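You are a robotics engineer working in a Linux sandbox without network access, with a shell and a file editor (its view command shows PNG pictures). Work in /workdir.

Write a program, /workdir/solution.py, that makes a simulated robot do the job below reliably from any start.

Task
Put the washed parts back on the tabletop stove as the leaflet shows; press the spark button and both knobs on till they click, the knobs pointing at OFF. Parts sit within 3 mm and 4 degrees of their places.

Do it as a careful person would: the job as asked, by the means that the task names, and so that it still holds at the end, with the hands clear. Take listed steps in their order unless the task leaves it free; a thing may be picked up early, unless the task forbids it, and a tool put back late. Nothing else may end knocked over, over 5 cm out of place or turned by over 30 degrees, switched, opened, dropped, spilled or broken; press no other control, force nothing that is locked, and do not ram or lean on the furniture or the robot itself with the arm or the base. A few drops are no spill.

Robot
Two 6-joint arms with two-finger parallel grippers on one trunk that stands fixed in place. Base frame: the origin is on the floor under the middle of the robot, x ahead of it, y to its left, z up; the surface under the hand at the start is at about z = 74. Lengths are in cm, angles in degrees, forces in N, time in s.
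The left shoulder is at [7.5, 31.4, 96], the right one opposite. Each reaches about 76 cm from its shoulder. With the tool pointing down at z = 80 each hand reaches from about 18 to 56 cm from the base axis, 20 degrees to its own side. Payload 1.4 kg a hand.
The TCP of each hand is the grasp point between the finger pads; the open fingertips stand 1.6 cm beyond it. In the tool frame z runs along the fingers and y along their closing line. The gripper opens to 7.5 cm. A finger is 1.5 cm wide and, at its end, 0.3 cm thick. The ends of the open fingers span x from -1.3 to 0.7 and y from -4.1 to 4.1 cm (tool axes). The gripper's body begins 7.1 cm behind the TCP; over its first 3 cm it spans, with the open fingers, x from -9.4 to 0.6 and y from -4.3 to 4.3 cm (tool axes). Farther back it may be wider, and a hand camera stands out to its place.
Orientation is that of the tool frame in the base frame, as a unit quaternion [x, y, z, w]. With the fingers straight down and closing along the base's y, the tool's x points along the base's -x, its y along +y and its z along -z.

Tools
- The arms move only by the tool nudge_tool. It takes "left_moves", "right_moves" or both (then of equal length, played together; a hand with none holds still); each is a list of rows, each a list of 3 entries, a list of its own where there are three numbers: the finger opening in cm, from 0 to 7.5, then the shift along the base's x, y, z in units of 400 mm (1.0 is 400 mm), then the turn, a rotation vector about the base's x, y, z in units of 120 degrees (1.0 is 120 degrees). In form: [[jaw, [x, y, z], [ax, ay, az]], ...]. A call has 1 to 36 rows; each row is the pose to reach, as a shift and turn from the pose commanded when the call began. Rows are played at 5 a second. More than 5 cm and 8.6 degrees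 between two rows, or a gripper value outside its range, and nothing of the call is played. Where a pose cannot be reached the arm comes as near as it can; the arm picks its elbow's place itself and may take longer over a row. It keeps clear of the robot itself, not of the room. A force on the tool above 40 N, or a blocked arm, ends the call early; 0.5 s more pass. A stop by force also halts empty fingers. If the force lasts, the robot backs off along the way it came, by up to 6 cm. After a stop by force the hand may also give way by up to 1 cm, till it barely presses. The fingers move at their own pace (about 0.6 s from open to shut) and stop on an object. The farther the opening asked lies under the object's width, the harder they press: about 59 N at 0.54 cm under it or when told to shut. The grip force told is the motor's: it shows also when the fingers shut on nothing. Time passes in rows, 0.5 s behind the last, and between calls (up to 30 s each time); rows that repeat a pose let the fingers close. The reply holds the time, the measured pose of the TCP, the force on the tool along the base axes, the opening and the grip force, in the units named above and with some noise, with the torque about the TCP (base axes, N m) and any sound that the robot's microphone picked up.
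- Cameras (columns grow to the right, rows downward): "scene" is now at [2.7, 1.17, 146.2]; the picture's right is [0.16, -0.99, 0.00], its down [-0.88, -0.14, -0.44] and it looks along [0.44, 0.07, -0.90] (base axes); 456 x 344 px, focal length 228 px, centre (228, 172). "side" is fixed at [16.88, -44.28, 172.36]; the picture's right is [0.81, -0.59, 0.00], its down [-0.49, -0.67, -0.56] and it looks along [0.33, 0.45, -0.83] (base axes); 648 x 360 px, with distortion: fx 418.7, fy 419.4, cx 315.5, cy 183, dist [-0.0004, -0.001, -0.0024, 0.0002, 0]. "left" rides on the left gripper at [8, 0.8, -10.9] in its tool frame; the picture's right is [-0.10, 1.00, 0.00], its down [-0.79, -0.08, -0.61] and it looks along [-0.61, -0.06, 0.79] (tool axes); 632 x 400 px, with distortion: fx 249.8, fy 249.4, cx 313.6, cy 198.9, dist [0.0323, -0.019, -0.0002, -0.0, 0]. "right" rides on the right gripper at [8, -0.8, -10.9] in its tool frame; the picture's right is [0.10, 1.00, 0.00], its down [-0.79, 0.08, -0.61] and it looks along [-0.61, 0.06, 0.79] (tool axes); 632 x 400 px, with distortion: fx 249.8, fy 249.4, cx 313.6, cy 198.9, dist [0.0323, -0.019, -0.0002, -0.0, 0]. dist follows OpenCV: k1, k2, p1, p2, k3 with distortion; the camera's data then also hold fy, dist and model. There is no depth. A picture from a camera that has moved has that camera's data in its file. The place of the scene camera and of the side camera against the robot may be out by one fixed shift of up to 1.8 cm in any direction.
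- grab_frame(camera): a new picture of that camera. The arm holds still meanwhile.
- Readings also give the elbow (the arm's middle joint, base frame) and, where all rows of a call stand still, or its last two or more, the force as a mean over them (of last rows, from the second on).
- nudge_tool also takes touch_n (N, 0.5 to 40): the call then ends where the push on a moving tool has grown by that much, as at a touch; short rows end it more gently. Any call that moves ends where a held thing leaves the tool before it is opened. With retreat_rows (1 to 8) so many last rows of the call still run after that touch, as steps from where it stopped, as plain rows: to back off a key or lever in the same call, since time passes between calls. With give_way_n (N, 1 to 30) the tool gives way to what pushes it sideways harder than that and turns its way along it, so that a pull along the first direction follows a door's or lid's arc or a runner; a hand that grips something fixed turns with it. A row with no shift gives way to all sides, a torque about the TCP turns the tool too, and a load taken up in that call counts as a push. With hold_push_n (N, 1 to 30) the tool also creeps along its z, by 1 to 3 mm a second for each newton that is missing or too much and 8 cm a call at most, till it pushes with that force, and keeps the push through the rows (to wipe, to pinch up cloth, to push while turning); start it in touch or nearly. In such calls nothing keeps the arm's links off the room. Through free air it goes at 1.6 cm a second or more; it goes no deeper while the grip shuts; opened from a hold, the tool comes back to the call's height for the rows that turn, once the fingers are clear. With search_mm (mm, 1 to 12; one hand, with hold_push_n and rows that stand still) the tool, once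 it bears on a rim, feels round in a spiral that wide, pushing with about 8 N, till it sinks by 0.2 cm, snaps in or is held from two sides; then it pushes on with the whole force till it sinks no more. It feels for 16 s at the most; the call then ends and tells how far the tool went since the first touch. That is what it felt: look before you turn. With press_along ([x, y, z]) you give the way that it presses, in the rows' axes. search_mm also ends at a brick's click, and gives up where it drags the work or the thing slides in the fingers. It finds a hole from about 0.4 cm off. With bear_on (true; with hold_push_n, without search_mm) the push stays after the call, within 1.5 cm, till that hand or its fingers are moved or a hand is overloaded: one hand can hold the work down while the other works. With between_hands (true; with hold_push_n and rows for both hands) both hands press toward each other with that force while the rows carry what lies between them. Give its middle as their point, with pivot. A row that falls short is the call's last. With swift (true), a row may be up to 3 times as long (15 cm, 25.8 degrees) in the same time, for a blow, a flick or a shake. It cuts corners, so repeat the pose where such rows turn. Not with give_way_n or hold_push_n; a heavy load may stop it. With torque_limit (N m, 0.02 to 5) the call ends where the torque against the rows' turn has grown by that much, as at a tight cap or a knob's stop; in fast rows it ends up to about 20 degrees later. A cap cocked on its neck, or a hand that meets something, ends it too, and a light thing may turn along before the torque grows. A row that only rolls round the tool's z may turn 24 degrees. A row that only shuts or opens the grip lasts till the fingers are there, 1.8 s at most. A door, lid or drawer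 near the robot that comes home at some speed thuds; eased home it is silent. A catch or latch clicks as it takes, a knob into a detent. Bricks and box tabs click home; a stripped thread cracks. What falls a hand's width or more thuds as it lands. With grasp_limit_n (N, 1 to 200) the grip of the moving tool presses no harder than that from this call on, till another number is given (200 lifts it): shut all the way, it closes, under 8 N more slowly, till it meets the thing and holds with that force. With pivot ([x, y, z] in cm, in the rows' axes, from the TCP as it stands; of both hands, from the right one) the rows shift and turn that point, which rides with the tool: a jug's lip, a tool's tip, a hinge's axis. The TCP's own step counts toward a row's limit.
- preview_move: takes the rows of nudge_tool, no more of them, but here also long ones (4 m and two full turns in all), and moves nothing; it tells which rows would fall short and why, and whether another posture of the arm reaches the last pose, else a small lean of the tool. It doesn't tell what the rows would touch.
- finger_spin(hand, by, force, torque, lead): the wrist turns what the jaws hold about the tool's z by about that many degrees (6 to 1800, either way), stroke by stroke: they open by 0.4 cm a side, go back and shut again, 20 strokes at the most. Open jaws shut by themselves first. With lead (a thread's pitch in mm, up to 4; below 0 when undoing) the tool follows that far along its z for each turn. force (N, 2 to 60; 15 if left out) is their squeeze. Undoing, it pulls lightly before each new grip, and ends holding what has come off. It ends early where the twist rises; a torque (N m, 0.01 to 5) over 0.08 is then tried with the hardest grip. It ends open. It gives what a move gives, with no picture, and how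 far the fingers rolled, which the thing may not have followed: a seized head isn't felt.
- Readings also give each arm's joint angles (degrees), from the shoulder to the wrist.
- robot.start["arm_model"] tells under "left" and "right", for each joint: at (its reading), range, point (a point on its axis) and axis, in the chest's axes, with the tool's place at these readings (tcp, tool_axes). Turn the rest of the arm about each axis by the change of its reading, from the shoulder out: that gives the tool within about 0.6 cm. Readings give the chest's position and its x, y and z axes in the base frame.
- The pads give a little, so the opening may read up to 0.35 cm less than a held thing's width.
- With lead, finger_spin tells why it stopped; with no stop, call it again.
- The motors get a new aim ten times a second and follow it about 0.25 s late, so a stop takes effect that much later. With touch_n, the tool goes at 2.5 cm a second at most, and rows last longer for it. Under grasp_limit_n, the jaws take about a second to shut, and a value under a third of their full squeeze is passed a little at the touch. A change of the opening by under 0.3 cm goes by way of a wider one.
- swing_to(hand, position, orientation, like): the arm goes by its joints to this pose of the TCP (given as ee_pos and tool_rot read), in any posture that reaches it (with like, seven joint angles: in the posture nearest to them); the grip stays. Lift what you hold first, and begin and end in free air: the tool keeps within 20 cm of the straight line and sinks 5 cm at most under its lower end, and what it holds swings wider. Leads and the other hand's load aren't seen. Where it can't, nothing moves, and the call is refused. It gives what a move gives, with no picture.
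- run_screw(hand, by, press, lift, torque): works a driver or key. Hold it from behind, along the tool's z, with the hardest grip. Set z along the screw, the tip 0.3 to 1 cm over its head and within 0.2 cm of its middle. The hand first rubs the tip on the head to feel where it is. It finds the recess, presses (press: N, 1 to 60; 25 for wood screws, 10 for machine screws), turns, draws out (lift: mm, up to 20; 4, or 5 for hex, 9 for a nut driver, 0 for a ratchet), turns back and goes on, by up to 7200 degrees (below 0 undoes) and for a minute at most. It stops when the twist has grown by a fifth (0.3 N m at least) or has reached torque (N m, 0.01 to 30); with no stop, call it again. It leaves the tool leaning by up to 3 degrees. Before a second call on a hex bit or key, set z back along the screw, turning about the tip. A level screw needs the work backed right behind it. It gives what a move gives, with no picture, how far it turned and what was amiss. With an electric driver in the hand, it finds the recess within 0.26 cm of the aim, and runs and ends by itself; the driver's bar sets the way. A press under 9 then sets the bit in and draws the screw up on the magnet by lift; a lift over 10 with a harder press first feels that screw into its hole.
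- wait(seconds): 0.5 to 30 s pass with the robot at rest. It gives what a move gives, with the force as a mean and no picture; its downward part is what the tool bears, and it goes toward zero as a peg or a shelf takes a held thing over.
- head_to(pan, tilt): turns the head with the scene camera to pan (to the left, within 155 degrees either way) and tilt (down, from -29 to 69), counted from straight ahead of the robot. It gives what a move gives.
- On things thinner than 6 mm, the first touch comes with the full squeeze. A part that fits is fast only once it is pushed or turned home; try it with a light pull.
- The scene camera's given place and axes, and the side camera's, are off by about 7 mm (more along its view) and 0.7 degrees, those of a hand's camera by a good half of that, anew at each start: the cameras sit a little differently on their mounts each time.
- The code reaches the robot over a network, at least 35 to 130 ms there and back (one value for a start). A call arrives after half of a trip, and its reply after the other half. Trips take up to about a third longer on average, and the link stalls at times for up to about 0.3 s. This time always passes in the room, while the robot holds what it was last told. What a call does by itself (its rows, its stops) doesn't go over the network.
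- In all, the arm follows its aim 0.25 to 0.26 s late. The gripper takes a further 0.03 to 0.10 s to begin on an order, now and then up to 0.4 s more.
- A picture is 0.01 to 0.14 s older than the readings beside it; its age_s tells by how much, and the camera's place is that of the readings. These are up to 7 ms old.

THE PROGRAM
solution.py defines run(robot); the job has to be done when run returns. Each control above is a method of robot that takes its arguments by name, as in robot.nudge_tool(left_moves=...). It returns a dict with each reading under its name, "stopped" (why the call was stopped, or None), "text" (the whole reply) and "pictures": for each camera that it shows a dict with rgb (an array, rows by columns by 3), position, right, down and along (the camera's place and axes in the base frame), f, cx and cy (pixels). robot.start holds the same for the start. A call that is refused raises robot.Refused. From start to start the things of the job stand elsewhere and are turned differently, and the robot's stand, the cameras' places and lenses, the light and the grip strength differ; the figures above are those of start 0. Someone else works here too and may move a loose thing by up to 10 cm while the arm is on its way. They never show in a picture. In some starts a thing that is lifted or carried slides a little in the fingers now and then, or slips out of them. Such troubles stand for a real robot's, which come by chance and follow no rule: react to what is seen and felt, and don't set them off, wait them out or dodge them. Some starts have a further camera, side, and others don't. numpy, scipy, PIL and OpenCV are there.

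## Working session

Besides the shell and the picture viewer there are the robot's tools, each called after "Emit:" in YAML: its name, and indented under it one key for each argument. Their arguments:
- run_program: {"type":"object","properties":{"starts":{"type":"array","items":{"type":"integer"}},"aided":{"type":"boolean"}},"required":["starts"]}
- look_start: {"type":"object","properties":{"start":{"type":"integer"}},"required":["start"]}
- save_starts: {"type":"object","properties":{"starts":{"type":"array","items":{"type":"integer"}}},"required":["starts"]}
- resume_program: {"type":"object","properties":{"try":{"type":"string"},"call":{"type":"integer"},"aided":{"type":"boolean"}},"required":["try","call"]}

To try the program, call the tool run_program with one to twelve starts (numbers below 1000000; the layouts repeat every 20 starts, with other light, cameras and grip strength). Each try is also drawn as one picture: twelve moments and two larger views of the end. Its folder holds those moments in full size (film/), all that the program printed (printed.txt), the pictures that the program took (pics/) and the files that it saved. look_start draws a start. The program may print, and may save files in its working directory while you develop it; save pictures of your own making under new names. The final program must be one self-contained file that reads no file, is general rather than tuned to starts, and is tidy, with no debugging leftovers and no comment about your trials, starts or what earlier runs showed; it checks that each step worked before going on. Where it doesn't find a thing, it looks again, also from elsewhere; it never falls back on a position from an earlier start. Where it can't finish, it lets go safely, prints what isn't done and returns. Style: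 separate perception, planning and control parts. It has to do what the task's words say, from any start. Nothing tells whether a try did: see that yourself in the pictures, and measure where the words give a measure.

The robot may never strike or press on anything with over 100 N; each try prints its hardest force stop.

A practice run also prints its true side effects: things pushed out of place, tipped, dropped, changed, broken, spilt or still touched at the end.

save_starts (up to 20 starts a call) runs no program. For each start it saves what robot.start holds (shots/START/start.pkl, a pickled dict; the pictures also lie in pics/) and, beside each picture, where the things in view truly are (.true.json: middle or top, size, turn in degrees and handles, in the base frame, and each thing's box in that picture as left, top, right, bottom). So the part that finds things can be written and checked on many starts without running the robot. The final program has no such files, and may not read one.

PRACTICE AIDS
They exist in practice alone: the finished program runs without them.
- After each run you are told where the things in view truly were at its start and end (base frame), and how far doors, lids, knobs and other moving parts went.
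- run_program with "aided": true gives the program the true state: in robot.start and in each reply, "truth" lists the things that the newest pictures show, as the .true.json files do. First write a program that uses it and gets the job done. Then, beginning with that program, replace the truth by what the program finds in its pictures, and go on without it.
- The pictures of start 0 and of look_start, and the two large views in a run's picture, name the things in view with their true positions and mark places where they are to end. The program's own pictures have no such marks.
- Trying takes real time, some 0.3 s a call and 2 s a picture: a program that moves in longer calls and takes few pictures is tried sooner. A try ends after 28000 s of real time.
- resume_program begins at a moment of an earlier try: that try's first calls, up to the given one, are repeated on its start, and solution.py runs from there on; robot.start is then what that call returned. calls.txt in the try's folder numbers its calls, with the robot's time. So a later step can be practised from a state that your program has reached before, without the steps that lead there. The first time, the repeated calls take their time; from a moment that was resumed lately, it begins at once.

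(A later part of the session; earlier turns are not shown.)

```bash
cd /workdir && cat src/i_job.py
```

```text
# ======================================================================================
# The job: looking round, handling one part, and the whole sequence
# ======================================================================================

class Lookout:
    """Finds the things, and finds them again when they have moved."""

    HEAD_TURNS = ((7, 60), (-8, 56), (22, 56), (7, 68), (7, 48))
    SURE = 1.3    # the merit of a sighting that needs no second look

    def __init__(self, driver):
        self.driver, self.scene = driver, driver.scene
        self.coverage, self.head_turn, self.stove_from_head = None, None, None

    def find_fixtures(self):
        scene = self.scene
        for head_turn in self.HEAD_TURNS:
            view = self.driver.overlook(*head_turn)
            stove = find_stove(view)
            if stove is None:
                continue
            boards, leaflets = find_boards(view, stove), find_leaflets(view, stove)
            if scene.stove is None or len(boards + leaflets) > len(scene.boards + scene.leaflets):
                scene.stove, scene.boards, scene.leaflets = stove, boards, leaflets
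                self.head_turn, self.stove_from_head = head_turn, stove
            if len(scene.boards + scene.leaflets) == 3:
                break
        if scene.stove is None:
            raise Mishap('the stove was not found')
        self.coverage = Coverage(scene.stove)

    def check_stove(self):
        """Follow the stove if the head sees that it has moved."""
        stove = find_stove(self.driver.overlook(*self.head_turn))
        if stove is not None and stride(stove, self.stove_from_head) > 1.0:
            self.scene.move_stove(stove @ inverse(self.stove_from_head))
            self.stove_from_head = stove

    def get_bearings(self, hand):
        """Learn how the hand and its camera sit, from looks at the stove from several sides."""
        side, cameras = 1 if hand.name == 'left' else -1, []
        for target, distance in (((-2, 4 * side, 0), 30), ((-6, 0, 0), 20), ((-4, 9 * side, 0), 20)):
            _, tool = viewpoint(self.scene, hand, carry(self.scene.stove, target), distance, cameras)
            cameras.append(self.look_from(hand, tool, KINDS, calibrate=True).camera)

    def look_from(self, hand, tool, kinds, calibrate=False):
        hand.jaw = FULL_OPENING
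        self.driver.travel(hand, tool)
        view = self.driver.look(hand, calibrate)
        self.take_in(hand, view, kinds)
        return view

    def take_in(self, hand, view, kinds):
        """Search a picture for parts of these kinds."""
        quality = sight_quality(hand, Relief(self.scene.fixtures()), view.camera[None], self.coverage.tiles)[0]
        if quality.max() > 0.15:
            find_parts(view, self.scene, kinds, self.coverage.tiles[quality > 0.15])
        self.coverage.note(view.camera, quality)

    def look_close(self, point, kinds):
        """Look at a point with the hand that sees it best, from a side that is new."""
        options = [(*viewpoint(self.scene, hand, point, 20, self.coverage.cameras[-3:]), hand)
                   for hand in self.driver.hands]
        cost, tool, hand = min(options, key=lambda option: option[0] + (option[2] is not self.driver.active))
        if not np.isfinite(cost):
            raise Mishap('there is no place to look from')
        return self.look_from(hand, tool, kinds)

    def seek(self, least, hands=None):
        """Look for the missing parts as long as a look is worth this much."""
        while self.scene.missing():
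            options = [(*survey_pose(self.scene, hand, self.coverage), hand) for hand in hands or self.driver.hands]
            worth, tool, hand = max(options, key=lambda option: option[0] * (1 + (option[2] is self.driver.active)))
            if worth < least:
                break
            self.look_from(hand, tool, KINDS)

    def lose(self, part, points, radius):
        """Forget a part, which may now lie within the radius of one of the points."""
        self.scene.parts.remove(part)
        self.coverage.expect(points, radius)

    def check_neighbours(self, hand, view, part):
        """Make sure that the other loose parts in a picture are still where they were."""
        for other in [p for p in self.scene.parts if p is not part and not p.place]:
            if has_gone(view, other, self.scene.obstacles(other)):
                self.lose(other, other.pose[:3, 3], 11)
                self.take_in(hand, view, self.scene.missing())

    def part_for(self, place):
        """The loose part that is to go to the place, looked for all over if need be."""
        scene, goal = self.scene, self.scene.goal(place)
        self.seek(1.5)
        doubted = []
        for _ in range(7):
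            if not scene.loose(place.kind):
                self.seek(0.3)
            if not scene.loose(place.kind):
                self.coverage = Coverage(scene.stove)
                continue
            part = min(scene.loose(place.kind), key=lambda p: gap_between(p.pose, goal))
            part.checked |= any(gap_between(part.pose, T) < 3 for T in doubted)
            if part.merit >= self.SURE or part.checked:
                return part
            doubted.append(part.pose)
            self.lose(part, part.pose[:3, 3], 4)
            self.look_close(part.pose[:3, 3], KINDS)
        raise NotFound(f'no {place.kind.name} was found')


class Fitter:
    """Takes parts up and puts them down."""

    def __init__(self, driver, lookout):
        self.driver, self.lookout, self.scene = driver, lookout, driver.scene

    def sight(self, hand, part, fresh):
        """Measure the part that the hand is about to take."""
        view, kind = self.driver.look(hand), part.kind
        doubt = kind.doubt(0.2, 0.1) if fresh else kind.doubt(0.7, (0.5, 0.5, 0.2))
        if not self.scene.track(part, view, doubt, kind.doubt(3, (0.8, 0.8, 0.1)), fresh):
            self.lookout.lose(part, part.pose[:3, 3], 11)
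            self.lookout.take_in(hand, view, KINDS)
            raise Mishap(f'the {kind.name} is not where it was')
        return view

    def pick(self, move):
        driver, hand, part, kind = self.driver, move.hand, move.part, move.part.kind
        hand.jaw = kind.opening
        driver.travel(hand, raised(move.pick, HOVER))
        view = self.sight(hand, part, fresh=False)
        if kind is KNOB and not has_spot(view, kind, part.pose, []):
            raise Doubt(part, 'the knob points another way')
        self.lookout.check_neighbours(hand, view, part)
        move = adjust_move(self.scene, move)
        if not np.isfinite(move.cost):
            raise Mishap(f'the {kind.name} cannot be taken as planned')
        driver.travel(hand, raised(move.pick, kind.height - kind.tips[0] + 0.8))
        self.sight(hand, part, fresh=True)
        driver.glide(hand, move.pick, 0.5, touch_n=10)
        self.sight(hand, part, fresh=True)
        if stride(hand.tool, move.pick) > 0.8:
            raise Mishap(f'the fingers did not get round the {kind.name}')
        if stride(hand.tool, move.pick) > 0.2:
            driver.settle(hand, move.pick)
        part.pose = part.pose @ move.turn
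        hold = inverse(hand.tool) @ part.pose
        driver.set_jaws(hand, 0.0)
        if not max(kind.width - 0.8, 0.85 * kind.width - 0.2) < hand.width < kind.width + 0.4:
            driver.set_jaws(hand, kind.opening)
            raise Doubt(part, f'the fingers did not shut on the {kind.name}')
        hand.part, hand.hold = part, hold
        driver.rise(hand, 2.5)
        self.check_hold(hand, 2.0, (0.08, 0.25, 0.08), fresh=False)

    def check_hold(self, hand, turn_deg=0.3, shift_cm=0.03, fresh=True):
        if not hand.measure_hold(self.driver.look(hand), self.scene, turn_deg, shift_cm, fresh):
            raise Mishap(f'the {hand.part.kind.name} is not seen in the fingers')

    def bring(self, hand, goal, height):
        """Carry the held part over a goal; gives the goal's frame, turned to suit the grip."""
        for _ in range(3):
            frame = drop_frame(self.scene, hand, goal)
            if frame is None:
                break
            self.driver.travel(hand, raised(frame, height) @ inverse(hand.hold))
            self.check_hold(hand, 0.7, 0.05, fresh=False)
            if stride(hand.part.pose, raised(frame, height)) < 1.2:
                return frame
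        raise Mishap(f'the {hand.part.kind.name} cannot be put down as it is held')

    def line_up(self, hand, frame):
        """Bring the held part to a nearby pose, by sight."""
        for _ in range(3):
            self.driver.glide(hand, raised(frame, 0.2) @ inverse(hand.hold), 1.0)
            self.check_hold(hand)
            if stride(hand.part.pose, raised(frame, 0.2)) < 0.45:
                break
        self.driver.settle(hand, frame @ inverse(hand.hold))

    def height_over(self, hand, frame):
        """How far the held part is seen to stand above a pose; infinite if it is off to the side."""
        self.check_hold(hand, 0.5, 0.04)
        aside, above, _ = misfit(hand.part, frame)
        return above if aside < 0.8 else np.inf

    def seat(self, hand, frame, place, feel):
        """One try at getting the held part home, by feel if so asked; tells whether it went there."""
        driver = self.driver
        self.line_up(hand, raised(frame, place.depth + 0.4))
        driver.sounds.clear()
        driver.glide(hand, raised(frame, -0.1) @ inverse(hand.hold), 0.3, touch_n=8)
        above = self.height_over(hand, frame)
        for _ in range(3):
            if not place.stop < above < np.inf:
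                break
            if feel:
                driver.press(hand, 8, search_mm=6)
            else:
                driver.press(hand, 4, np.clip(4 * level(frame - hand.part.pose), -0.6, 0.6))
            before, above = above, self.height_over(hand, frame)
            if above > before - 0.1 and (feel or gap_between(hand.part.pose, frame) < 0.1):
                break
        if above > place.stop:
            driver.rise(hand, 1.2)
            self.check_hold(hand, 1.0, 0.05)
            return False
        if place.clicks:
            for force in (8, 14, 22):
                if not driver.clicked():
                    driver.press(hand, force)
            driver.glide(hand, frame @ inverse(hand.hold))
        return driver.clicked() or not place.clicks

    def centre(self, hand, frame):
        """Bring a seated part to the middle of the play that it has, just clear of the bottom."""
        for _ in range(3):
            if gap_between(hand.part.pose, frame) < 0.1:
                break
            self.driver.settle(hand, raised(frame, 0.15) @ inverse(hand.hold), tolerance=0.08)
            self.check_hold(hand, 0.5, 0.04)

    def release(self, hand, frame):
        """Let go of the part and draw back; tells whether it is then seen there."""
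        part, hand.part = hand.part, None
        part.pose, part.covariance = frame, part.kind.doubt(1.3, 0.12)
        self.driver.set_jaws(hand, part.kind.opening)
        self.driver.rise(hand, HOVER)
        return self.gauge(part, self.driver.look(hand))

    def gauge(self, part, view):
        """Measure a part that has been put down; tells whether the picture shows it."""
        return self.scene.track(part, view, part.kind.doubt(0.7, 0.1), part.kind.doubt(6, 0.6), fresh=False)

    def set_down(self, hand, goal):
        frame = self.bring(hand, goal, 2.0)
        self.driver.glide(hand, raised(frame, -0.1) @ inverse(hand.hold), 0.4, touch_n=8)
        self.release(hand, frame)

    def rake(self, move):
        """Draw a part in with the held pan support, put the support away and find the part again."""
        driver, hand, part = self.driver, move.hand, move.catch
        if part in self.scene.parts:
            first = self.bring(hand, move.goal, HOVER)
            self.line_up(hand, raised(first, 2.5))
            self.line_up(hand, first)
            self.lookout.lose(part, part.pose[:3, 3] + np.outer([0, 0.5, 1, 1], move.stroke), 4)
            driver.glide(hand, shifted(first, move.stroke) @ inverse(hand.hold), 0.4, touch_n=12)
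            driver.rise(hand, HOVER)
        self.set_down(hand, spare_goal(self.scene, hand))
        self.lookout.look_close(part.pose[:3, 3] + move.stroke, KINDS)

    def let_go(self, hand):
        """Lower a part that cannot be put down squarely till it touches, and leave it there."""
        tool = landing(self.scene, hand)
        self.driver.travel(hand, raised(tool, 3))
        self.driver.glide(hand, tool, 0.4, touch_n=8)
        self.forget(hand, (hand.tool @ hand.hold)[:3, 3])
        self.driver.rise(hand, HOVER)

    def forget(self, hand, points):
        """Open the fingers; the part that they held now lies near one of the points."""
        part, hand.part = hand.part, None
        self.lookout.lose(part, points, 8)
        self.driver.set_jaws(hand, part.kind.opening)

    def install(self, hand, place):
        part, goal = hand.part, self.scene.goal(place)
        self.scene.approached = place
        frame = self.bring(hand, self.scene.entry(place), HOVER)
        if not hand.sees_stove:
            raise StoveLost('the stove is not where it was')
        onward = unit(level(part.pose - hand.tool @ hand.mount))    # told least well by a picture
        if not any(self.seat(hand, shifted(frame, offset * onward), place, feel)
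                   for offset, feel in ((0, False), (0, False), (0.3, False), (-0.3, False), (0, True))):
            raise Mishap(f'the {place.name} does not go home')
        frame = shifted(frame, (goal - frame)[:3, 3])
        if part.kind in (PAN, SUPPORT):
            self.centre(hand, frame)
        seen = self.release(hand, frame)
        self.verify(part, place, seen)
        self.scene.approached = None

    def verify(self, part, place, seen):
        """Count the part as fitted if it sits in the place; a doubt is settled from other sides."""
        part.place = None
        for further_looks in (2, 1, 0):
            aside, above, angle = misfit(part, self.scene.goal(place))
            if seen and aside < 0.22 and abs(above) < 0.25 and angle < 3.0:
                part.place = place
                return
            if further_looks:
                seen = self.gauge(part, self.lookout.look_close(part.pose[:3, 3], ()))
        if not seen:
            self.lookout.lose(part, part.pose[:3, 3], 6)
        raise Mishap(f'the {place.name} does not sit right')


class Job:
    ATTEMPTS = 14    # carries and failed tries for one place

    def __init__(self, robot):
        self.scene = Scene()
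        self.driver = Driver(robot, self.scene)
        self.lookout = Lookout(self.driver)
        self.fitter = Fitter(self.driver, self.lookout)

    def survey(self):
        for hand in self.driver.hands:
            hand.calibrate(self.driver.picture(hand.name))
            self.driver.glide(hand, PARKED[hand.name], 2.8)
        self.lookout.find_fixtures()
        for hand in reversed(self.driver.hands):
            self.persist(self.lookout.get_bearings, hand)
            self.persist(self.lookout.seek, 5.0, [hand])

    def persist(self, step, *arguments):
        """Take a step, and take it again after a mishap; tells whether it worked."""
        for _ in range(3):
            try:
                step(*arguments)
                return True
            except Mishap as mishap:
                self.recover(mishap)
        return False

    def recover(self, mishap):
        """Take note of a lost part, and bring the hand up into free air."""
        print(f'{mishap}; trying again')
        driver, hand = self.driver, self.driver.active
        hand.balked.append(hand.tool)
        try:
            if isinstance(mishap, Doubt):
                mishap.part.merit, mishap.part.checked = 0.0, False
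            if isinstance(mishap, Slip):
                self.fitter.forget(hand, np.array(driver.trail[-10:]) + hand.tool[:3, :3] @ hand.hold[:3, 3])
            driver.rise(hand, np.clip(STOVE_TOP + 9 - hand.tool[2, 3], 0.5, 4))
            if isinstance(mishap, StoveLost):
                driver.park(hand)
                self.lookout.check_stove()
        except Slip as slip:
            self.recover(slip)
        except Mishap as further:
            print(further)

    def fill(self, place):
        """Bring a part to the place, by way of other spots if need be."""
        scene, fitter, move, failures = self.scene, self.fitter, None, 0
        for hand in self.driver.hands:
            hand.balked.clear()
        for _ in range(self.ATTEMPTS):
            try:
                if not self.driver.active.part:
                    move, failures = plan_move(scene, self.driver.hands, self.lookout.part_for(place), place), 0
                    if not np.isfinite(move.cost):
                        move = plan_rake(scene, self.driver.hands, move.part)
                    fitter.pick(move)
                if failures >= 4:
                    fitter.let_go(move.hand)
                elif failures >= 2:
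                    fitter.set_down(move.hand, spare_goal(scene, move.hand))
                elif move.catch:
                    fitter.rake(move)
                elif not move.place:
                    fitter.set_down(move.hand, move.goal)
                else:
                    fitter.install(move.hand, place)
                    return True
            except NotFound as mishap:
                print(mishap)
                break
            except Mishap as mishap:
                failures += 1
                self.recover(mishap)
        return False

    def inspect(self):
        """Look the stove over; the place of a part that has been disturbed is open again."""
        scene = self.scene
        for side in (1, -1):
            view = self.lookout.look_close(carry(scene.stove, (-2, side * 5, 0)), ())
            for part in [p for p in scene.parts if p.place and not scene.covered(p.place)]:
                if part.place.local[1, 3] * side >= 0:
                    self.fitter.verify(part, part.place, self.fitter.gauge(part, view))

    def assemble(self):
        for _ in range(3):
            if not all(self.fill(place) for place in self.scene.open_places()):
                return
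            self.persist(self.inspect)
            if not self.scene.open_places():
                return

    def withdraw(self):
        """Set down whatever is still held, and move the hand clear."""
        hand = self.driver.active
        if hand.part and not self.persist(lambda: hand.part and self.fitter.let_go(hand)):
            self.driver.glide(hand, raised(hand.tool, TABLE - hand.tool[2, 3]), 0.4, touch_n=8)
            self.fitter.forget(hand, hand.tool[:3, 3])
        self.persist(self.driver.park, hand)


def run(robot):
    job = Job(robot)
    try:
        job.survey()
    except Mishap as mishap:
        print(mishap)
    else:
        job.assemble()
        job.withdraw()
    undone = [place.name for place in job.scene.open_places()]
    print(f'Not done: {", ".join(undone)}.' if undone else 'All parts are in their places.')
```

```bash
cd /workdir && cat src/h_control.py src/g_planning.py
```

```text
# ======================================================================================
# Control: moving the arms
# ======================================================================================

PARKED = {'left': pose(pointing(0), (25, 48, 99)), 'right': pose(pointing(0), (25, -48, 99))}


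class Driver:
    """Moves the hands to true poses and keeps what is known of them up to date."""

    ROWS = 20    # in one call

    def __init__(self, robot, scene):
        self.robot, self.scene = robot, scene
        self.hands = [Hand(name, robot.start, self.picture(name)) for name in HANDS]
        self.active = self.hands[0]
        self.trail = []     # where the tool has been since it last showed its load
        self.sounds = []

    def picture(self, camera):
        return self.robot.grab_frame(camera=camera)['pictures'][camera]

    def play(self, hand, readings, **guards):
        """Run through poses as the arm reads them; tells whether it came to their end."""
        for first in range(0, len(readings), self.ROWS):
            batch = readings[first:first + self.ROWS]
            moves = [displacement(T, hand.aim) for T in batch]
            rows = [[hand.jaw, (move[3:] / 40).tolist(), (np.degrees(move[:3]) / 120).tolist()] for move in moves]
            try:
                reply = self.robot.nudge_tool(**{f'{hand.name}_moves': rows}, **guards)
            except self.robot.Refused as refusal:
                raise Mishap(f'a move was refused: {refusal}') from None
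            for each in self.hands:
                each.note(reply)
            self.sounds.append(str(reply.get('heard')))
            led = reply['stopped'] or 'hold_push_n' in guards
            hand.aim = between(batch[-1], hand.error.reading, [1.0 if led else 0.35])[0]
            reached = np.argmin([stride(T, hand.error.reading) for T in batch])
            self.trail = self.trail[-4:] + [T[:3, 3] for T in batch[:reached + 1]]
            if hand.part and (hand.width < 0.25 * hand.part.kind.width or 'left the tool' in str(reply['stopped'])):
                raise Slip(f'the {hand.part.kind.name} has slipped from the fingers')
            if reply['stopped']:
                return False
        return True

    def glide(self, hand, end, pace=2.0, **guards):
        """Go straight to a pose, `pace` cm a row."""
        start, end = hand.aim, hand.error.reading_for(end)
        return self.play(hand, between(start, end, steps(0, 1, pace / (stride(start, end) + 1e-3))[1:]), **guards)

    def settle(self, hand, end, tolerance=0.12, **guards):
        """Go to a nearby pose, and go on correcting till the arm has truly come there."""
        for _ in range(4):
            if stride(hand.tool, end) < tolerance or not self.glide(hand, end, **guards):
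                break

    def travel(self, hand, end):
        """Go to a pose by a free way, with the other hand out of it."""
        if hand is not self.active:
            self.park(self.active)
            self.active = hand
        rows = []
        for leg in route(self.scene, hand, end):
            way = np.r_[0, np.cumsum([stride(a, b) for a, b in zip(leg, leg[1:])])]
            if way[-1] > 0.2:
                at = np.interp(steps(0, way[-1], 2.4)[1:], way, np.arange(len(leg)) * (1 - 1e-9))
                rows += rows[-1:] + [between(leg[int(i)], leg[int(i) + 1], [i % 1])[0] for i in at]
        if not self.play(hand, hand.error.reading_for(np.array(rows or [end]))) or stride(hand.tool, end) > 1.5:
            hand.balked.append(end)
            raise Mishap(f'the {hand.name} hand did not get through')

    def park(self, hand):
        if stride(hand.tool, PARKED[hand.name]) > 5:
            self.travel(hand, PARKED[hand.name])

    def set_jaws(self, hand, opening):
        hand.jaw = opening
        self.play(hand, [hand.aim] * 3)

    def press(self, hand, force, slide=(0, 0, 0), **search):
        """Push straight down, and meanwhile slide sideways by so much."""
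        readings = shifted(hand.aim, np.outer([0, 0, 0.33, 0.67, 1, 1, 1], slide))
        self.play(hand, readings, hold_push_n=force, press_along=[0, 0, -1], **search)

    def rise(self, hand, height):
        """Go straight up, as far as the arm can."""
        ends = raised(hand.tool, steps(height, 0, 0.5))
        for end in ends[Posture(hand.name, hand.error.reading_for(ends)).possible(0.5, 0.05)][:1]:
            self.glide(hand, end, 1.3)

    def clicked(self):
        return any(word in sound for sound in self.sounds for word in ('snap', 'click'))

    def look(self, hand, calibrate=False):
        """A picture from the hand, which also corrects what is known of its pose."""
        picture = self.picture(hand.name)
        if calibrate:
            hand.calibrate(picture)
        view = hand.view(picture)
        hand.sees_stove = hand.locate(view, self.scene)
        return view

    def overlook(self, pan, tilt):
        """A picture from the head."""
        self.robot.head_to(pan=pan, tilt=tilt)
        return View(self.picture('scene'))


# ======================================================================================
# Planning: grips, viewpoints and routes
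# ======================================================================================

HOVER = 5.5          # a hand comes straight down from this height over its work
RELAY_COST = 2.2     # of setting a part down on the way to take it anew


class Relief:
    """The height of whatever stands around, on a grid."""

    CELL, CORNER, CELLS = 0.2, np.array([-10.0, -95.0]), np.array([600, 950])

    def __init__(self, bodies):
        self.height = np.full(self.CELLS, TABLE, np.float32)
        for points in (carry(T, shape.cloud) for shape, T in bodies):
            np.maximum.at(self.height, self.cells(points), points[:, 2].astype(np.float32))
        self.widened = {}

    def cells(self, points):
        return tuple(np.clip(((points[..., i] - self.CORNER[i]) / self.CELL).astype(np.int32), 0, self.CELLS[i] - 1)
                     for i in (0, 1))

    def under(self, points, margin):
        """The greatest height within the margin around each point."""
        if margin not in self.widened:
            size = 2 * round(margin / self.CELL) + 1
            disc = cv2.getStructuringElement(cv2.MORPH_ELLIPSE, (size, size))
            self.widened[margin] = cv2.dilate(self.height, disc)
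        return self.widened[margin][self.cells(points)]

    def shortfall(self, tools, cloud, margin):
        """How far each tool pose must rise to keep the points of the cloud clear."""
        points, room = cloud
        tools, points = tools.astype(np.float32), points.astype(np.float32)
        placed = points @ tools[..., :3, :3].swapaxes(-1, -2) + tools[..., None, :3, 3]
        return (self.under(placed, margin) + room - placed[..., 2]).max(-1)


def strain(hand, tools):
    """How awkward each pose is for the arm; infinite where it is out of reach."""
    posture = Posture(hand.name, hand.error.reading_for(tools))
    cost = (0.4 * (posture.joints[..., 5] / 90) ** 2 + (np.maximum(12 - posture.leeway, 0) / 10) ** 2
            + (np.maximum(2.5 - posture.slack, 0) / 1.5) ** 2)
    for T in hand.balked:
        cost += 1.3 * np.exp(-(np.linalg.norm((tools - T) * [8, 8, 8, 1], axis=(-2, -1)) / 7) ** 2)
    return np.where(posture.possible(2.5, 0.2), cost, np.inf)


def stance_cost(hand, relief, tools, opening, easy_lean):
    """The cost of working at each pose with the fingers open, coming straight down to it."""
    cost = strain(hand, tools) + (np.degrees(np.arccos(np.clip(-tools[..., 2, 2], -1, 1))) / easy_lean) ** 2
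    left = np.isfinite(cost)
    if left.any():
        cloud, line_of_sight = gripper_cloud(hand.name, opening), np.linspace((2, 0, -1.3), hand.mount[:3, 3], 14)
        cost[left] += (0.7 * strain(hand, raised(tools[left], HOVER))
                       + np.where(relief.shortfall(tools[left], cloud, 0.4) > 0, np.inf, 0)
                       + 0.5 * np.clip(relief.shortfall(tools[left], cloud, 1.2), 0, 1)
                       + 4 * np.clip(relief.shortfall(tools[left], (line_of_sight, 0.3), 0.2), 0, 1))
    return cost


def stances(hand, relief, kind, T, easy_lean, twists=(0,), near=None):
    """For each grip on a part at T: its least cost, and the part's frame turned to suit it."""
    grips, weakness = kind.grips
    frames = T @ kind.turns(twists)
    tools = frames @ grips[:, None]
    cost = (stance_cost(hand, relief, tools, kind.opening, easy_lean) + weakness[:, None]
            + np.resize(twists, len(frames)) ** 2 / 150)
    if near is not None:
        cost += np.linalg.norm(tools[..., :3, :3] - near[:3, :3], axis=(-2, -1))
    return cost.min(1), frames[cost.argmin(1)]


@dataclass
class Move:
    """One carry of a part: `turn @ grip` is the tool in the part's frame, `goal @ grip` in the room."""
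    cost: float
    hand: Hand
    part: Part
    turn: np.ndarray
    grip: np.ndarray
    goal: np.ndarray
    place: Place = None          # that the part is fitted to at the goal
    catch: Part = None           # or another part that it rakes in from the goal,
    stroke: np.ndarray = None    # by this shift; with neither, it is only set down there

    @property
    def pick(self):
        return self.part.pose @ self.turn @ self.grip


def best_move(hands, part, picks, drops):
    """The cheapest carry, from each hand's stances at both of its ends."""
    moves = []
    for hand, (pick_cost, frames), (drop_cost, goals) in zip(hands, picks, drops):
        i = (pick_cost + drop_cost).argmin()
        moves.append(Move(pick_cost[i] + drop_cost[i], hand, part, inverse(part.pose) @ frames[i],
                          part.kind.grips[0][i], goals[i]))
    return min(moves, key=lambda move: move.cost)


def free_spots(scene, part):
    """Level places on the stove's front and on the boards where the part can be set down."""
    radius = part.kind.radius
    spots = list(carry(scene.stove, grid([-7.5], [-14.5, -4.75, 4.75, 14.5], [0]))) if radius < 3 else []
    for board in scene.boards:
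        points = carry(board, grid(*(steps(-half, half, 4.0) for half in BOARD_HALF - radius - 0.5), [0]))
        spots += list(points[(np.abs(carry(inverse(scene.stove), points)[:, :2]) > STOVE_HALF + radius + 2).any(1)])
    return [spot for spot in spots if all(np.hypot(*(spot - p.pose[:3, 3])[:2]) > radius + p.kind.radius + 1.2
                                          for p in scene.parts if p is not part)]


def plan_move(scene, hands, part, place):
    """The next carry on the part's way to its place: straight there, or to where it is taken anew."""
    kind, goal = part.kind, scene.goal(place)
    relief = Relief(scene.obstacles(part))
    picks = [stances(hand, relief, kind, part.pose, 35, kind.twists) for hand in hands]
    drops = [stances(hand, relief, kind, goal, 22) for hand in hands]
    best = best_move(hands, part, picks, drops)
    best.place = place
    least = RELAY_COST + sum(min(cost.min() for cost, _ in end) for end in (picks, drops))
    if best.cost <= least or not np.isfinite(least):
        return best
    spots = sorted(free_spots(scene, part), key=lambda spot: np.linalg.norm(spot - part.pose[:3, 3])
                   + 1.5 * np.linalg.norm(spot - goal[:3, 3]))
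    for tried, spot in enumerate(spots):
        if best.cost < least + 0.15 * tried:
            break
        for yaw in np.arange(0, kind.period or 1, 30):
            relays = [stances(hand, relief, kind, upright(*spot, yaw), 50) for hand in hands]
            move = best_move(hands, part, picks, relays)
            move.cost += RELAY_COST + best_move(hands, part, relays, drops).cost
            best = min(best, move, key=lambda m: m.cost)
    return best


def easier_spots(scene, hand, part):
    """Shifts along the ground that bring a part to where the hand can take it, each with its cost."""
    kind, relief = part.kind, Relief(scene.obstacles(part))
    outline, inward = carry(part.pose, circle(kind.radius, 0)), unit(SHOULDER[hand.name] - part.pose[:3, 3])
    for length, way in product((2, 3, 4, 5, 6, 7, 8, 9, 10, 12, 14), circle(1, 0, 48)):
        swept = outline + np.outer(steps(0.3, 1, 0.1), length * way)[:, None]
        if way @ inward > -0.3 and (relief.under(swept, 0.0) < part.pose[2, 3] + 0.4).all():
            yield stances(hand, relief, kind, shifted(part.pose, length * way), 35)[0].min() + 0.1 * length, length * way


def rake_strokes(part, shift):
    """Ways to shift a part with a tilted pan support: its first poses, their strokes and their costs.

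    The lowest stretch of the hoop starts just behind the part, which goes midway between the
    stroke and the direction that the hoop faces.
    """
    skew, tilt, spin, aside = grid(range(-40, 41, 10), range(10, 91, 10), range(0, 90, 15), range(-2, 3)).T
    heading = np.degrees(np.arctan2(shift[1], shift[0]))
    facing, tilted, spun = (from_rotvec(np.outer(np.radians(angles), axis))
                            for angles, axis in ((heading + skew / 2, UP), (-tilt, (0, 1, 0)), (spin, UP)))
    behind = np.c_[np.full(len(aside), -part.kind.radius - 1.3), aside, np.full(len(aside), 0.9)]
    offsets = dot(facing, (behind - tilted @ (-HOOP_RADIUS, 0, 0.27))[:, None])
    strokes = from_rotvec(np.outer(np.radians(-skew / 2), UP)) @ (shift + unit(shift))
    drift = np.linalg.norm(shift) * np.sin(np.radians(skew / 2))
    cost = (skew / 30) ** 2 + (aside / 2.5) ** 2 + ((aside - drift) / 2.5) ** 2
    return pose(facing @ tilted @ spun, part.pose[:3, 3] + offsets), strokes, cost


def plan_rake(scene, hands, part):
    """How to rake a part that cannot be taken where it lies to a better spot, with a loose pan support."""
    hand = min(hands, key=lambda hand: np.linalg.norm(SHOULDER[hand.name] - part.pose[:3, 3]))
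    spots = sorted(easier_spots(scene, hand, part), key=lambda spot: spot[0])[:6]
    moves, hoop = [], (SUPPORT.shape.cloud[::4], 0.1)
    for rake in [support for support in scene.loose(SUPPORT) if support is not part]:
        before, after = Relief(scene.obstacles(rake)), Relief(scene.obstacles(rake, part))
        picks = stances(hand, before, SUPPORT, rake.pose, 60)
        for spot_cost, shift in spots if np.isfinite(picks[0].min()) else ():
            frames, strokes, cost = rake_strokes(part, shift)
            for relief, share in ((before, 0), (after, 0.33), (after, 0.67), (after, 1)):
                for margin, penalty in ((0.4, np.inf), (0.8, 1.0), (1.2, 0.4)):
                    cost += np.where(relief.shortfall(shifted(frames, share * strokes), hoop, margin) > 0, penalty, 0)
            for i in np.argsort(cost)[:150]:
                move = best_move([hand], rake, [picks], [stances(hand, before, SUPPORT, frames[i], 60)])
                last = shifted(move.goal, strokes[i]) @ move.grip
                move.cost += spot_cost + cost[i] + stance_cost(hand, after, last[None], SUPPORT.opening, 60)[0]
                if np.isfinite(move.cost):
                    moves.append(replace(move, catch=part, stroke=strokes[i]))
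    if not moves:
        raise Doubt(part, f'the {part.kind.name} is out of reach')
    return min(moves, key=lambda move: move.cost)


def adjust_move(scene, move):
    """The same carry, planned anew for where the part and the hand are now."""
    hand, part = move.hand, move.part
    relief = Relief(scene.obstacles(part))
    picks = stances(hand, relief, part.kind, part.pose, 35, part.kind.twists, hand.tool)
    adjusted = best_move([hand], part, [picks], [stances(hand, relief, part.kind, move.goal, 22 if move.place else 50)])
    return replace(move, cost=adjusted.cost, turn=adjusted.turn, grip=adjusted.grip, goal=adjusted.goal)


def drop_frame(scene, hand, goal):
    """The goal's frame, turned to suit the way in which the hand holds its part."""
    kind = hand.part.kind
    relief = Relief(scene.obstacles(hand.part))
    for lift in (0.0, 0.15, 0.3, 0.5):
        frames = raised(goal, lift) @ kind.turns()
        cost = stance_cost(hand, relief, frames @ inverse(hand.hold), kind.opening, 50)
        if np.isfinite(cost.min()):
            return frames[cost.argmin()]
    return None


def spare_goal(scene, hand):
    """The nearest free place where the hand can set its part down."""
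    for spot in sorted(free_spots(scene, hand.part), key=lambda spot: np.linalg.norm(spot - hand.tool[:3, 3]))[:20]:
        for yaw in np.arange(0, hand.part.kind.period or 1, 30):
            goal = upright(*spot, yaw_of(hand.tool @ hand.hold) + yaw)
            if drop_frame(scene, hand, goal) is not None:
                return goal
    raise Mishap(f'there is no room to set the {hand.part.kind.name} down')


def landing(scene, hand):
    """The nearest tool pose that lets the held part, however it hangs, touch down on a free place."""
    kind, relief = hand.part.kind, Relief(scene.obstacles(hand.part))
    for spot in sorted(free_spots(scene, hand.part), key=lambda spot: np.linalg.norm(spot - hand.tool[:3, 3])):
        for yaw in (0, 45, -45, 90, -90):
            tool = pose(turn(2, yaw) @ hand.tool[:3, :3])
            load = carry(tool @ hand.hold, kind.shape.cloud)
            tool = shifted(tool, spot - [*load[:, :2].mean(0), load[:, 2].min()])
            tool = raised(tool, max(relief.shortfall(tool, gripper_cloud(hand.name, kind.opening), 0.4), 0))
            if tool[2, 3] < spot[2] + 2 * kind.radius + 2 and np.isfinite(strain(hand, raised(tool, [0, 3]))).all():
                return tool
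    raise Mishap(f'there is no room to let the {kind.name} go')


def misfit(part, goal):
    """How far a part is from a goal: to the side, upward, and by its greatest angle."""
    local = inverse(goal) @ part.pose
    yaw = abs(wrap(yaw_of(local), part.kind.period)) if part.kind.period else 0.0
    return np.hypot(*local[:2, 3]), local[2, 3], max(lean_of(local), yaw)


def viewpoint(scene, hand, target, distance, avoid=()):
    """The cost and the pose of a clear look at a point, from other sides than the cameras in `avoid`."""
    relief, cloud = Relief(scene.obstacles()), gripper_cloud(hand.name, FULL_OPENING)
    rotations = np.array([pointing(yaw, tilt) for yaw in range(0, 360, 15) for tilt in range(-15, 46, 5)])
    sight = rotations @ turn(1, -18)[:, 2]
    ranges = distance * np.array([1.0, 1.2, 1.5])[:, None]
    cameras = target - ranges[..., None] * sight
    tools = pose(rotations, cameras - rotations @ hand.mount[:3, 3])
    ray = target - sight[:, None] * np.arange(4.0, 16.0)[:, None]
    cost = (strain(hand, tools) + np.interp(-sight[:, 2], (0.4, 0.6, 1), (6, 1.2, 0)) + 3 * (ranges / distance - 1)
            + 3 * (relief.under(ray, 0.4) > ray[..., 2]).any(1)
            + 0.15 * np.linalg.norm(rotations - hand.tool[:3, :3], axis=(1, 2))
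            + np.where(relief.shortfall(tools, cloud, 1.6) > -1.5, np.inf, 0))
    for camera in avoid:
        cost += 3 * np.exp(-np.linalg.norm(cameras - camera[:3, 3], axis=-1) / (0.4 * distance))
    best = np.unravel_index(cost.argmin(), cost.shape)
    return cost[best], tools[best]


def sight_quality(hand, relief, cameras, points):
    """From 0 to 1: how well the hand's camera at each pose shows each point of a level surface."""
    ray = points - cameras[:, None, :3, 3]
    distance = np.linalg.norm(ray, axis=-1)
    quality = np.minimum(34 / distance, 1) ** 2 * np.clip((-ray[..., 2] / distance - 0.45) / 0.3, 0, 1)
    back = (points + 0.8 * UP)[:, None] - (ray / distance[..., None])[:, :, None] * np.c_[[2.0, 4.5, 7.0, 12.0]]
    return quality * hand.window(ray @ cameras[:, :3, :3]) * (relief.under(back, 0.4) < back[..., 2]).all(-1)


def survey_pose(scene, hand, coverage):
    """The pose from which the hand sees most of what needs a look, and the worth of that look."""
    relief, side = Relief(scene.fixtures()), 1 if hand.name == 'left' else -1
    spots = grid(steps(22, 62, 8), scene.stove[1, 3] + side * steps(0, 48, 8), [88.0, 95.0])
    rotations = np.array([pointing(yaw, tilt) for yaw in range(-90, 91, 30) for tilt in (-15, 0, 15, 30)])
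    tools = pose(rotations[:, None], spots).reshape(-1, 4, 4)
    tools = tools[strain(hand, tools) < 1]
    cameras = tools @ hand.mount
    worth = sight_quality(hand, relief, cameras, coverage.tiles) @ coverage.need
    for camera in coverage.cameras:
        worth *= 1 - 0.8 * np.exp(-np.linalg.norm(cameras[:, :3, 3] - camera[:3, 3], axis=1) / 8)
    worth /= 1 + 0.1 * np.linalg.norm(tools[:, :3, :3] - hand.tool[:3, :3], axis=(1, 2))
    relief, cloud = Relief(scene.obstacles()), gripper_cloud(hand.name, FULL_OPENING)
    for i in np.argsort(-worth):
        if relief.shortfall(tools[i], cloud, 1.6) < -2:
            return worth[i], tools[i]
    return 0.0, None


def between(start, end, shares):
    """Poses on the straight way from one pose to another."""
    return displaced(start, np.outer(shares, displacement(end, start)))


def stride(start, end):
    """The length of a step between poses, a turn of 3 degrees counting as 1 cm."""
    step = displacement(end, start)
    return max(np.linalg.norm(step[3:]), np.degrees(np.linalg.norm(step[:3])) / 3)


def sweep(hand, start, end, pull, lean):
    """Poses from start to end, drawn towards the shoulder and leaning outward on the way."""
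    def heading(T):
        out = Posture(hand.name, T).out
        bearing = np.degrees(np.arctan2(out[1], out[0]))
        return bearing + wrap(np.degrees(np.arctan2(-T[0, 1], T[1, 1])) - bearing)

    first, last = heading(start), heading(end)
    shares = steps(0, 1, 1 / (stride(start, end) + abs(last - first) / 3 + 2 * abs(pull) + lean / 2 + 1))
    unturned = [pose(turn(2, -yaw) @ T[:3, :3], T[:3, 3]) for yaw, T in ((first, start), (last, end))]
    tools = displaced(between(*unturned, shares), np.outer(np.radians(first + shares * (last - first)), np.eye(6)[2]))
    out, bulge = Posture(hand.name, tools).out, np.minimum(4 * np.minimum(shares, 1 - shares), 1)[:, None]
    return displaced(tools, bulge * np.c_[np.radians(lean) * np.cross(out, UP), -pull * out])


def outline_in_transit(hand, caution):
    """Points on the gripper and its load, and the room to keep under each; a load may slide and droop."""
    points, room = gripper_cloud(hand.name, round(hand.width * 2 + 0.5) / 2)
    if hand.part:
        load = carry(hand.hold, hand.part.kind.shape.cloud[::3])
        droop = 0.3 * caution * np.linalg.norm(load, axis=1)
        points, room = np.vstack([points, load]), np.r_[room, 0.1 + droop]
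    return points, room + 1.2


def route(scene, hand, end):
    """Stretches of poses that take the hand and its load to `end`: up, across and down."""
    start, relief = hand.tool, Relief(scene.obstacles(hand.part))
    detours = grid([0, 3, 6, 10, 15, -5, -10], [0, 10, 20], [1.0, 0.5, 0.0]).tolist()
    for pull, lean, caution in sorted(detours, key=lambda d: abs(d[0]) + d[1] / 2 - 25 * d[2]):
        tools = sweep(hand, start, end, pull, lean)
        cloud = outline_in_transit(hand, caution * min(gap_between(start, end) / 6, 1))
        z = tools[:, 2, 3] + np.maximum(relief.shortfall(tools, cloud, 1.6), 0)
        z = np.minimum(np.maximum.accumulate(z), np.maximum.accumulate(z[::-1])[::-1])
        tools[:, 2, 3] = (z - 1.2 * np.abs(np.subtract.outer(*[np.arange(len(z))] * 2))).max(1)
        legs = [between(start, tools[0], steps(0, 1, 0.2)), tools, between(tools[-1], end, steps(0, 1, 0.2))]
        way = np.concatenate(legs)
        way = way[np.linalg.norm(way - start, axis=(1, 2)) > 2]
        if not len(way) or Posture(hand.name, hand.error.reading_for(way)).possible(0.5, 0.3 * caution + 0.05).all():
            return legs
    raise Mishap(f'the {hand.name} arm has no free way')
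```

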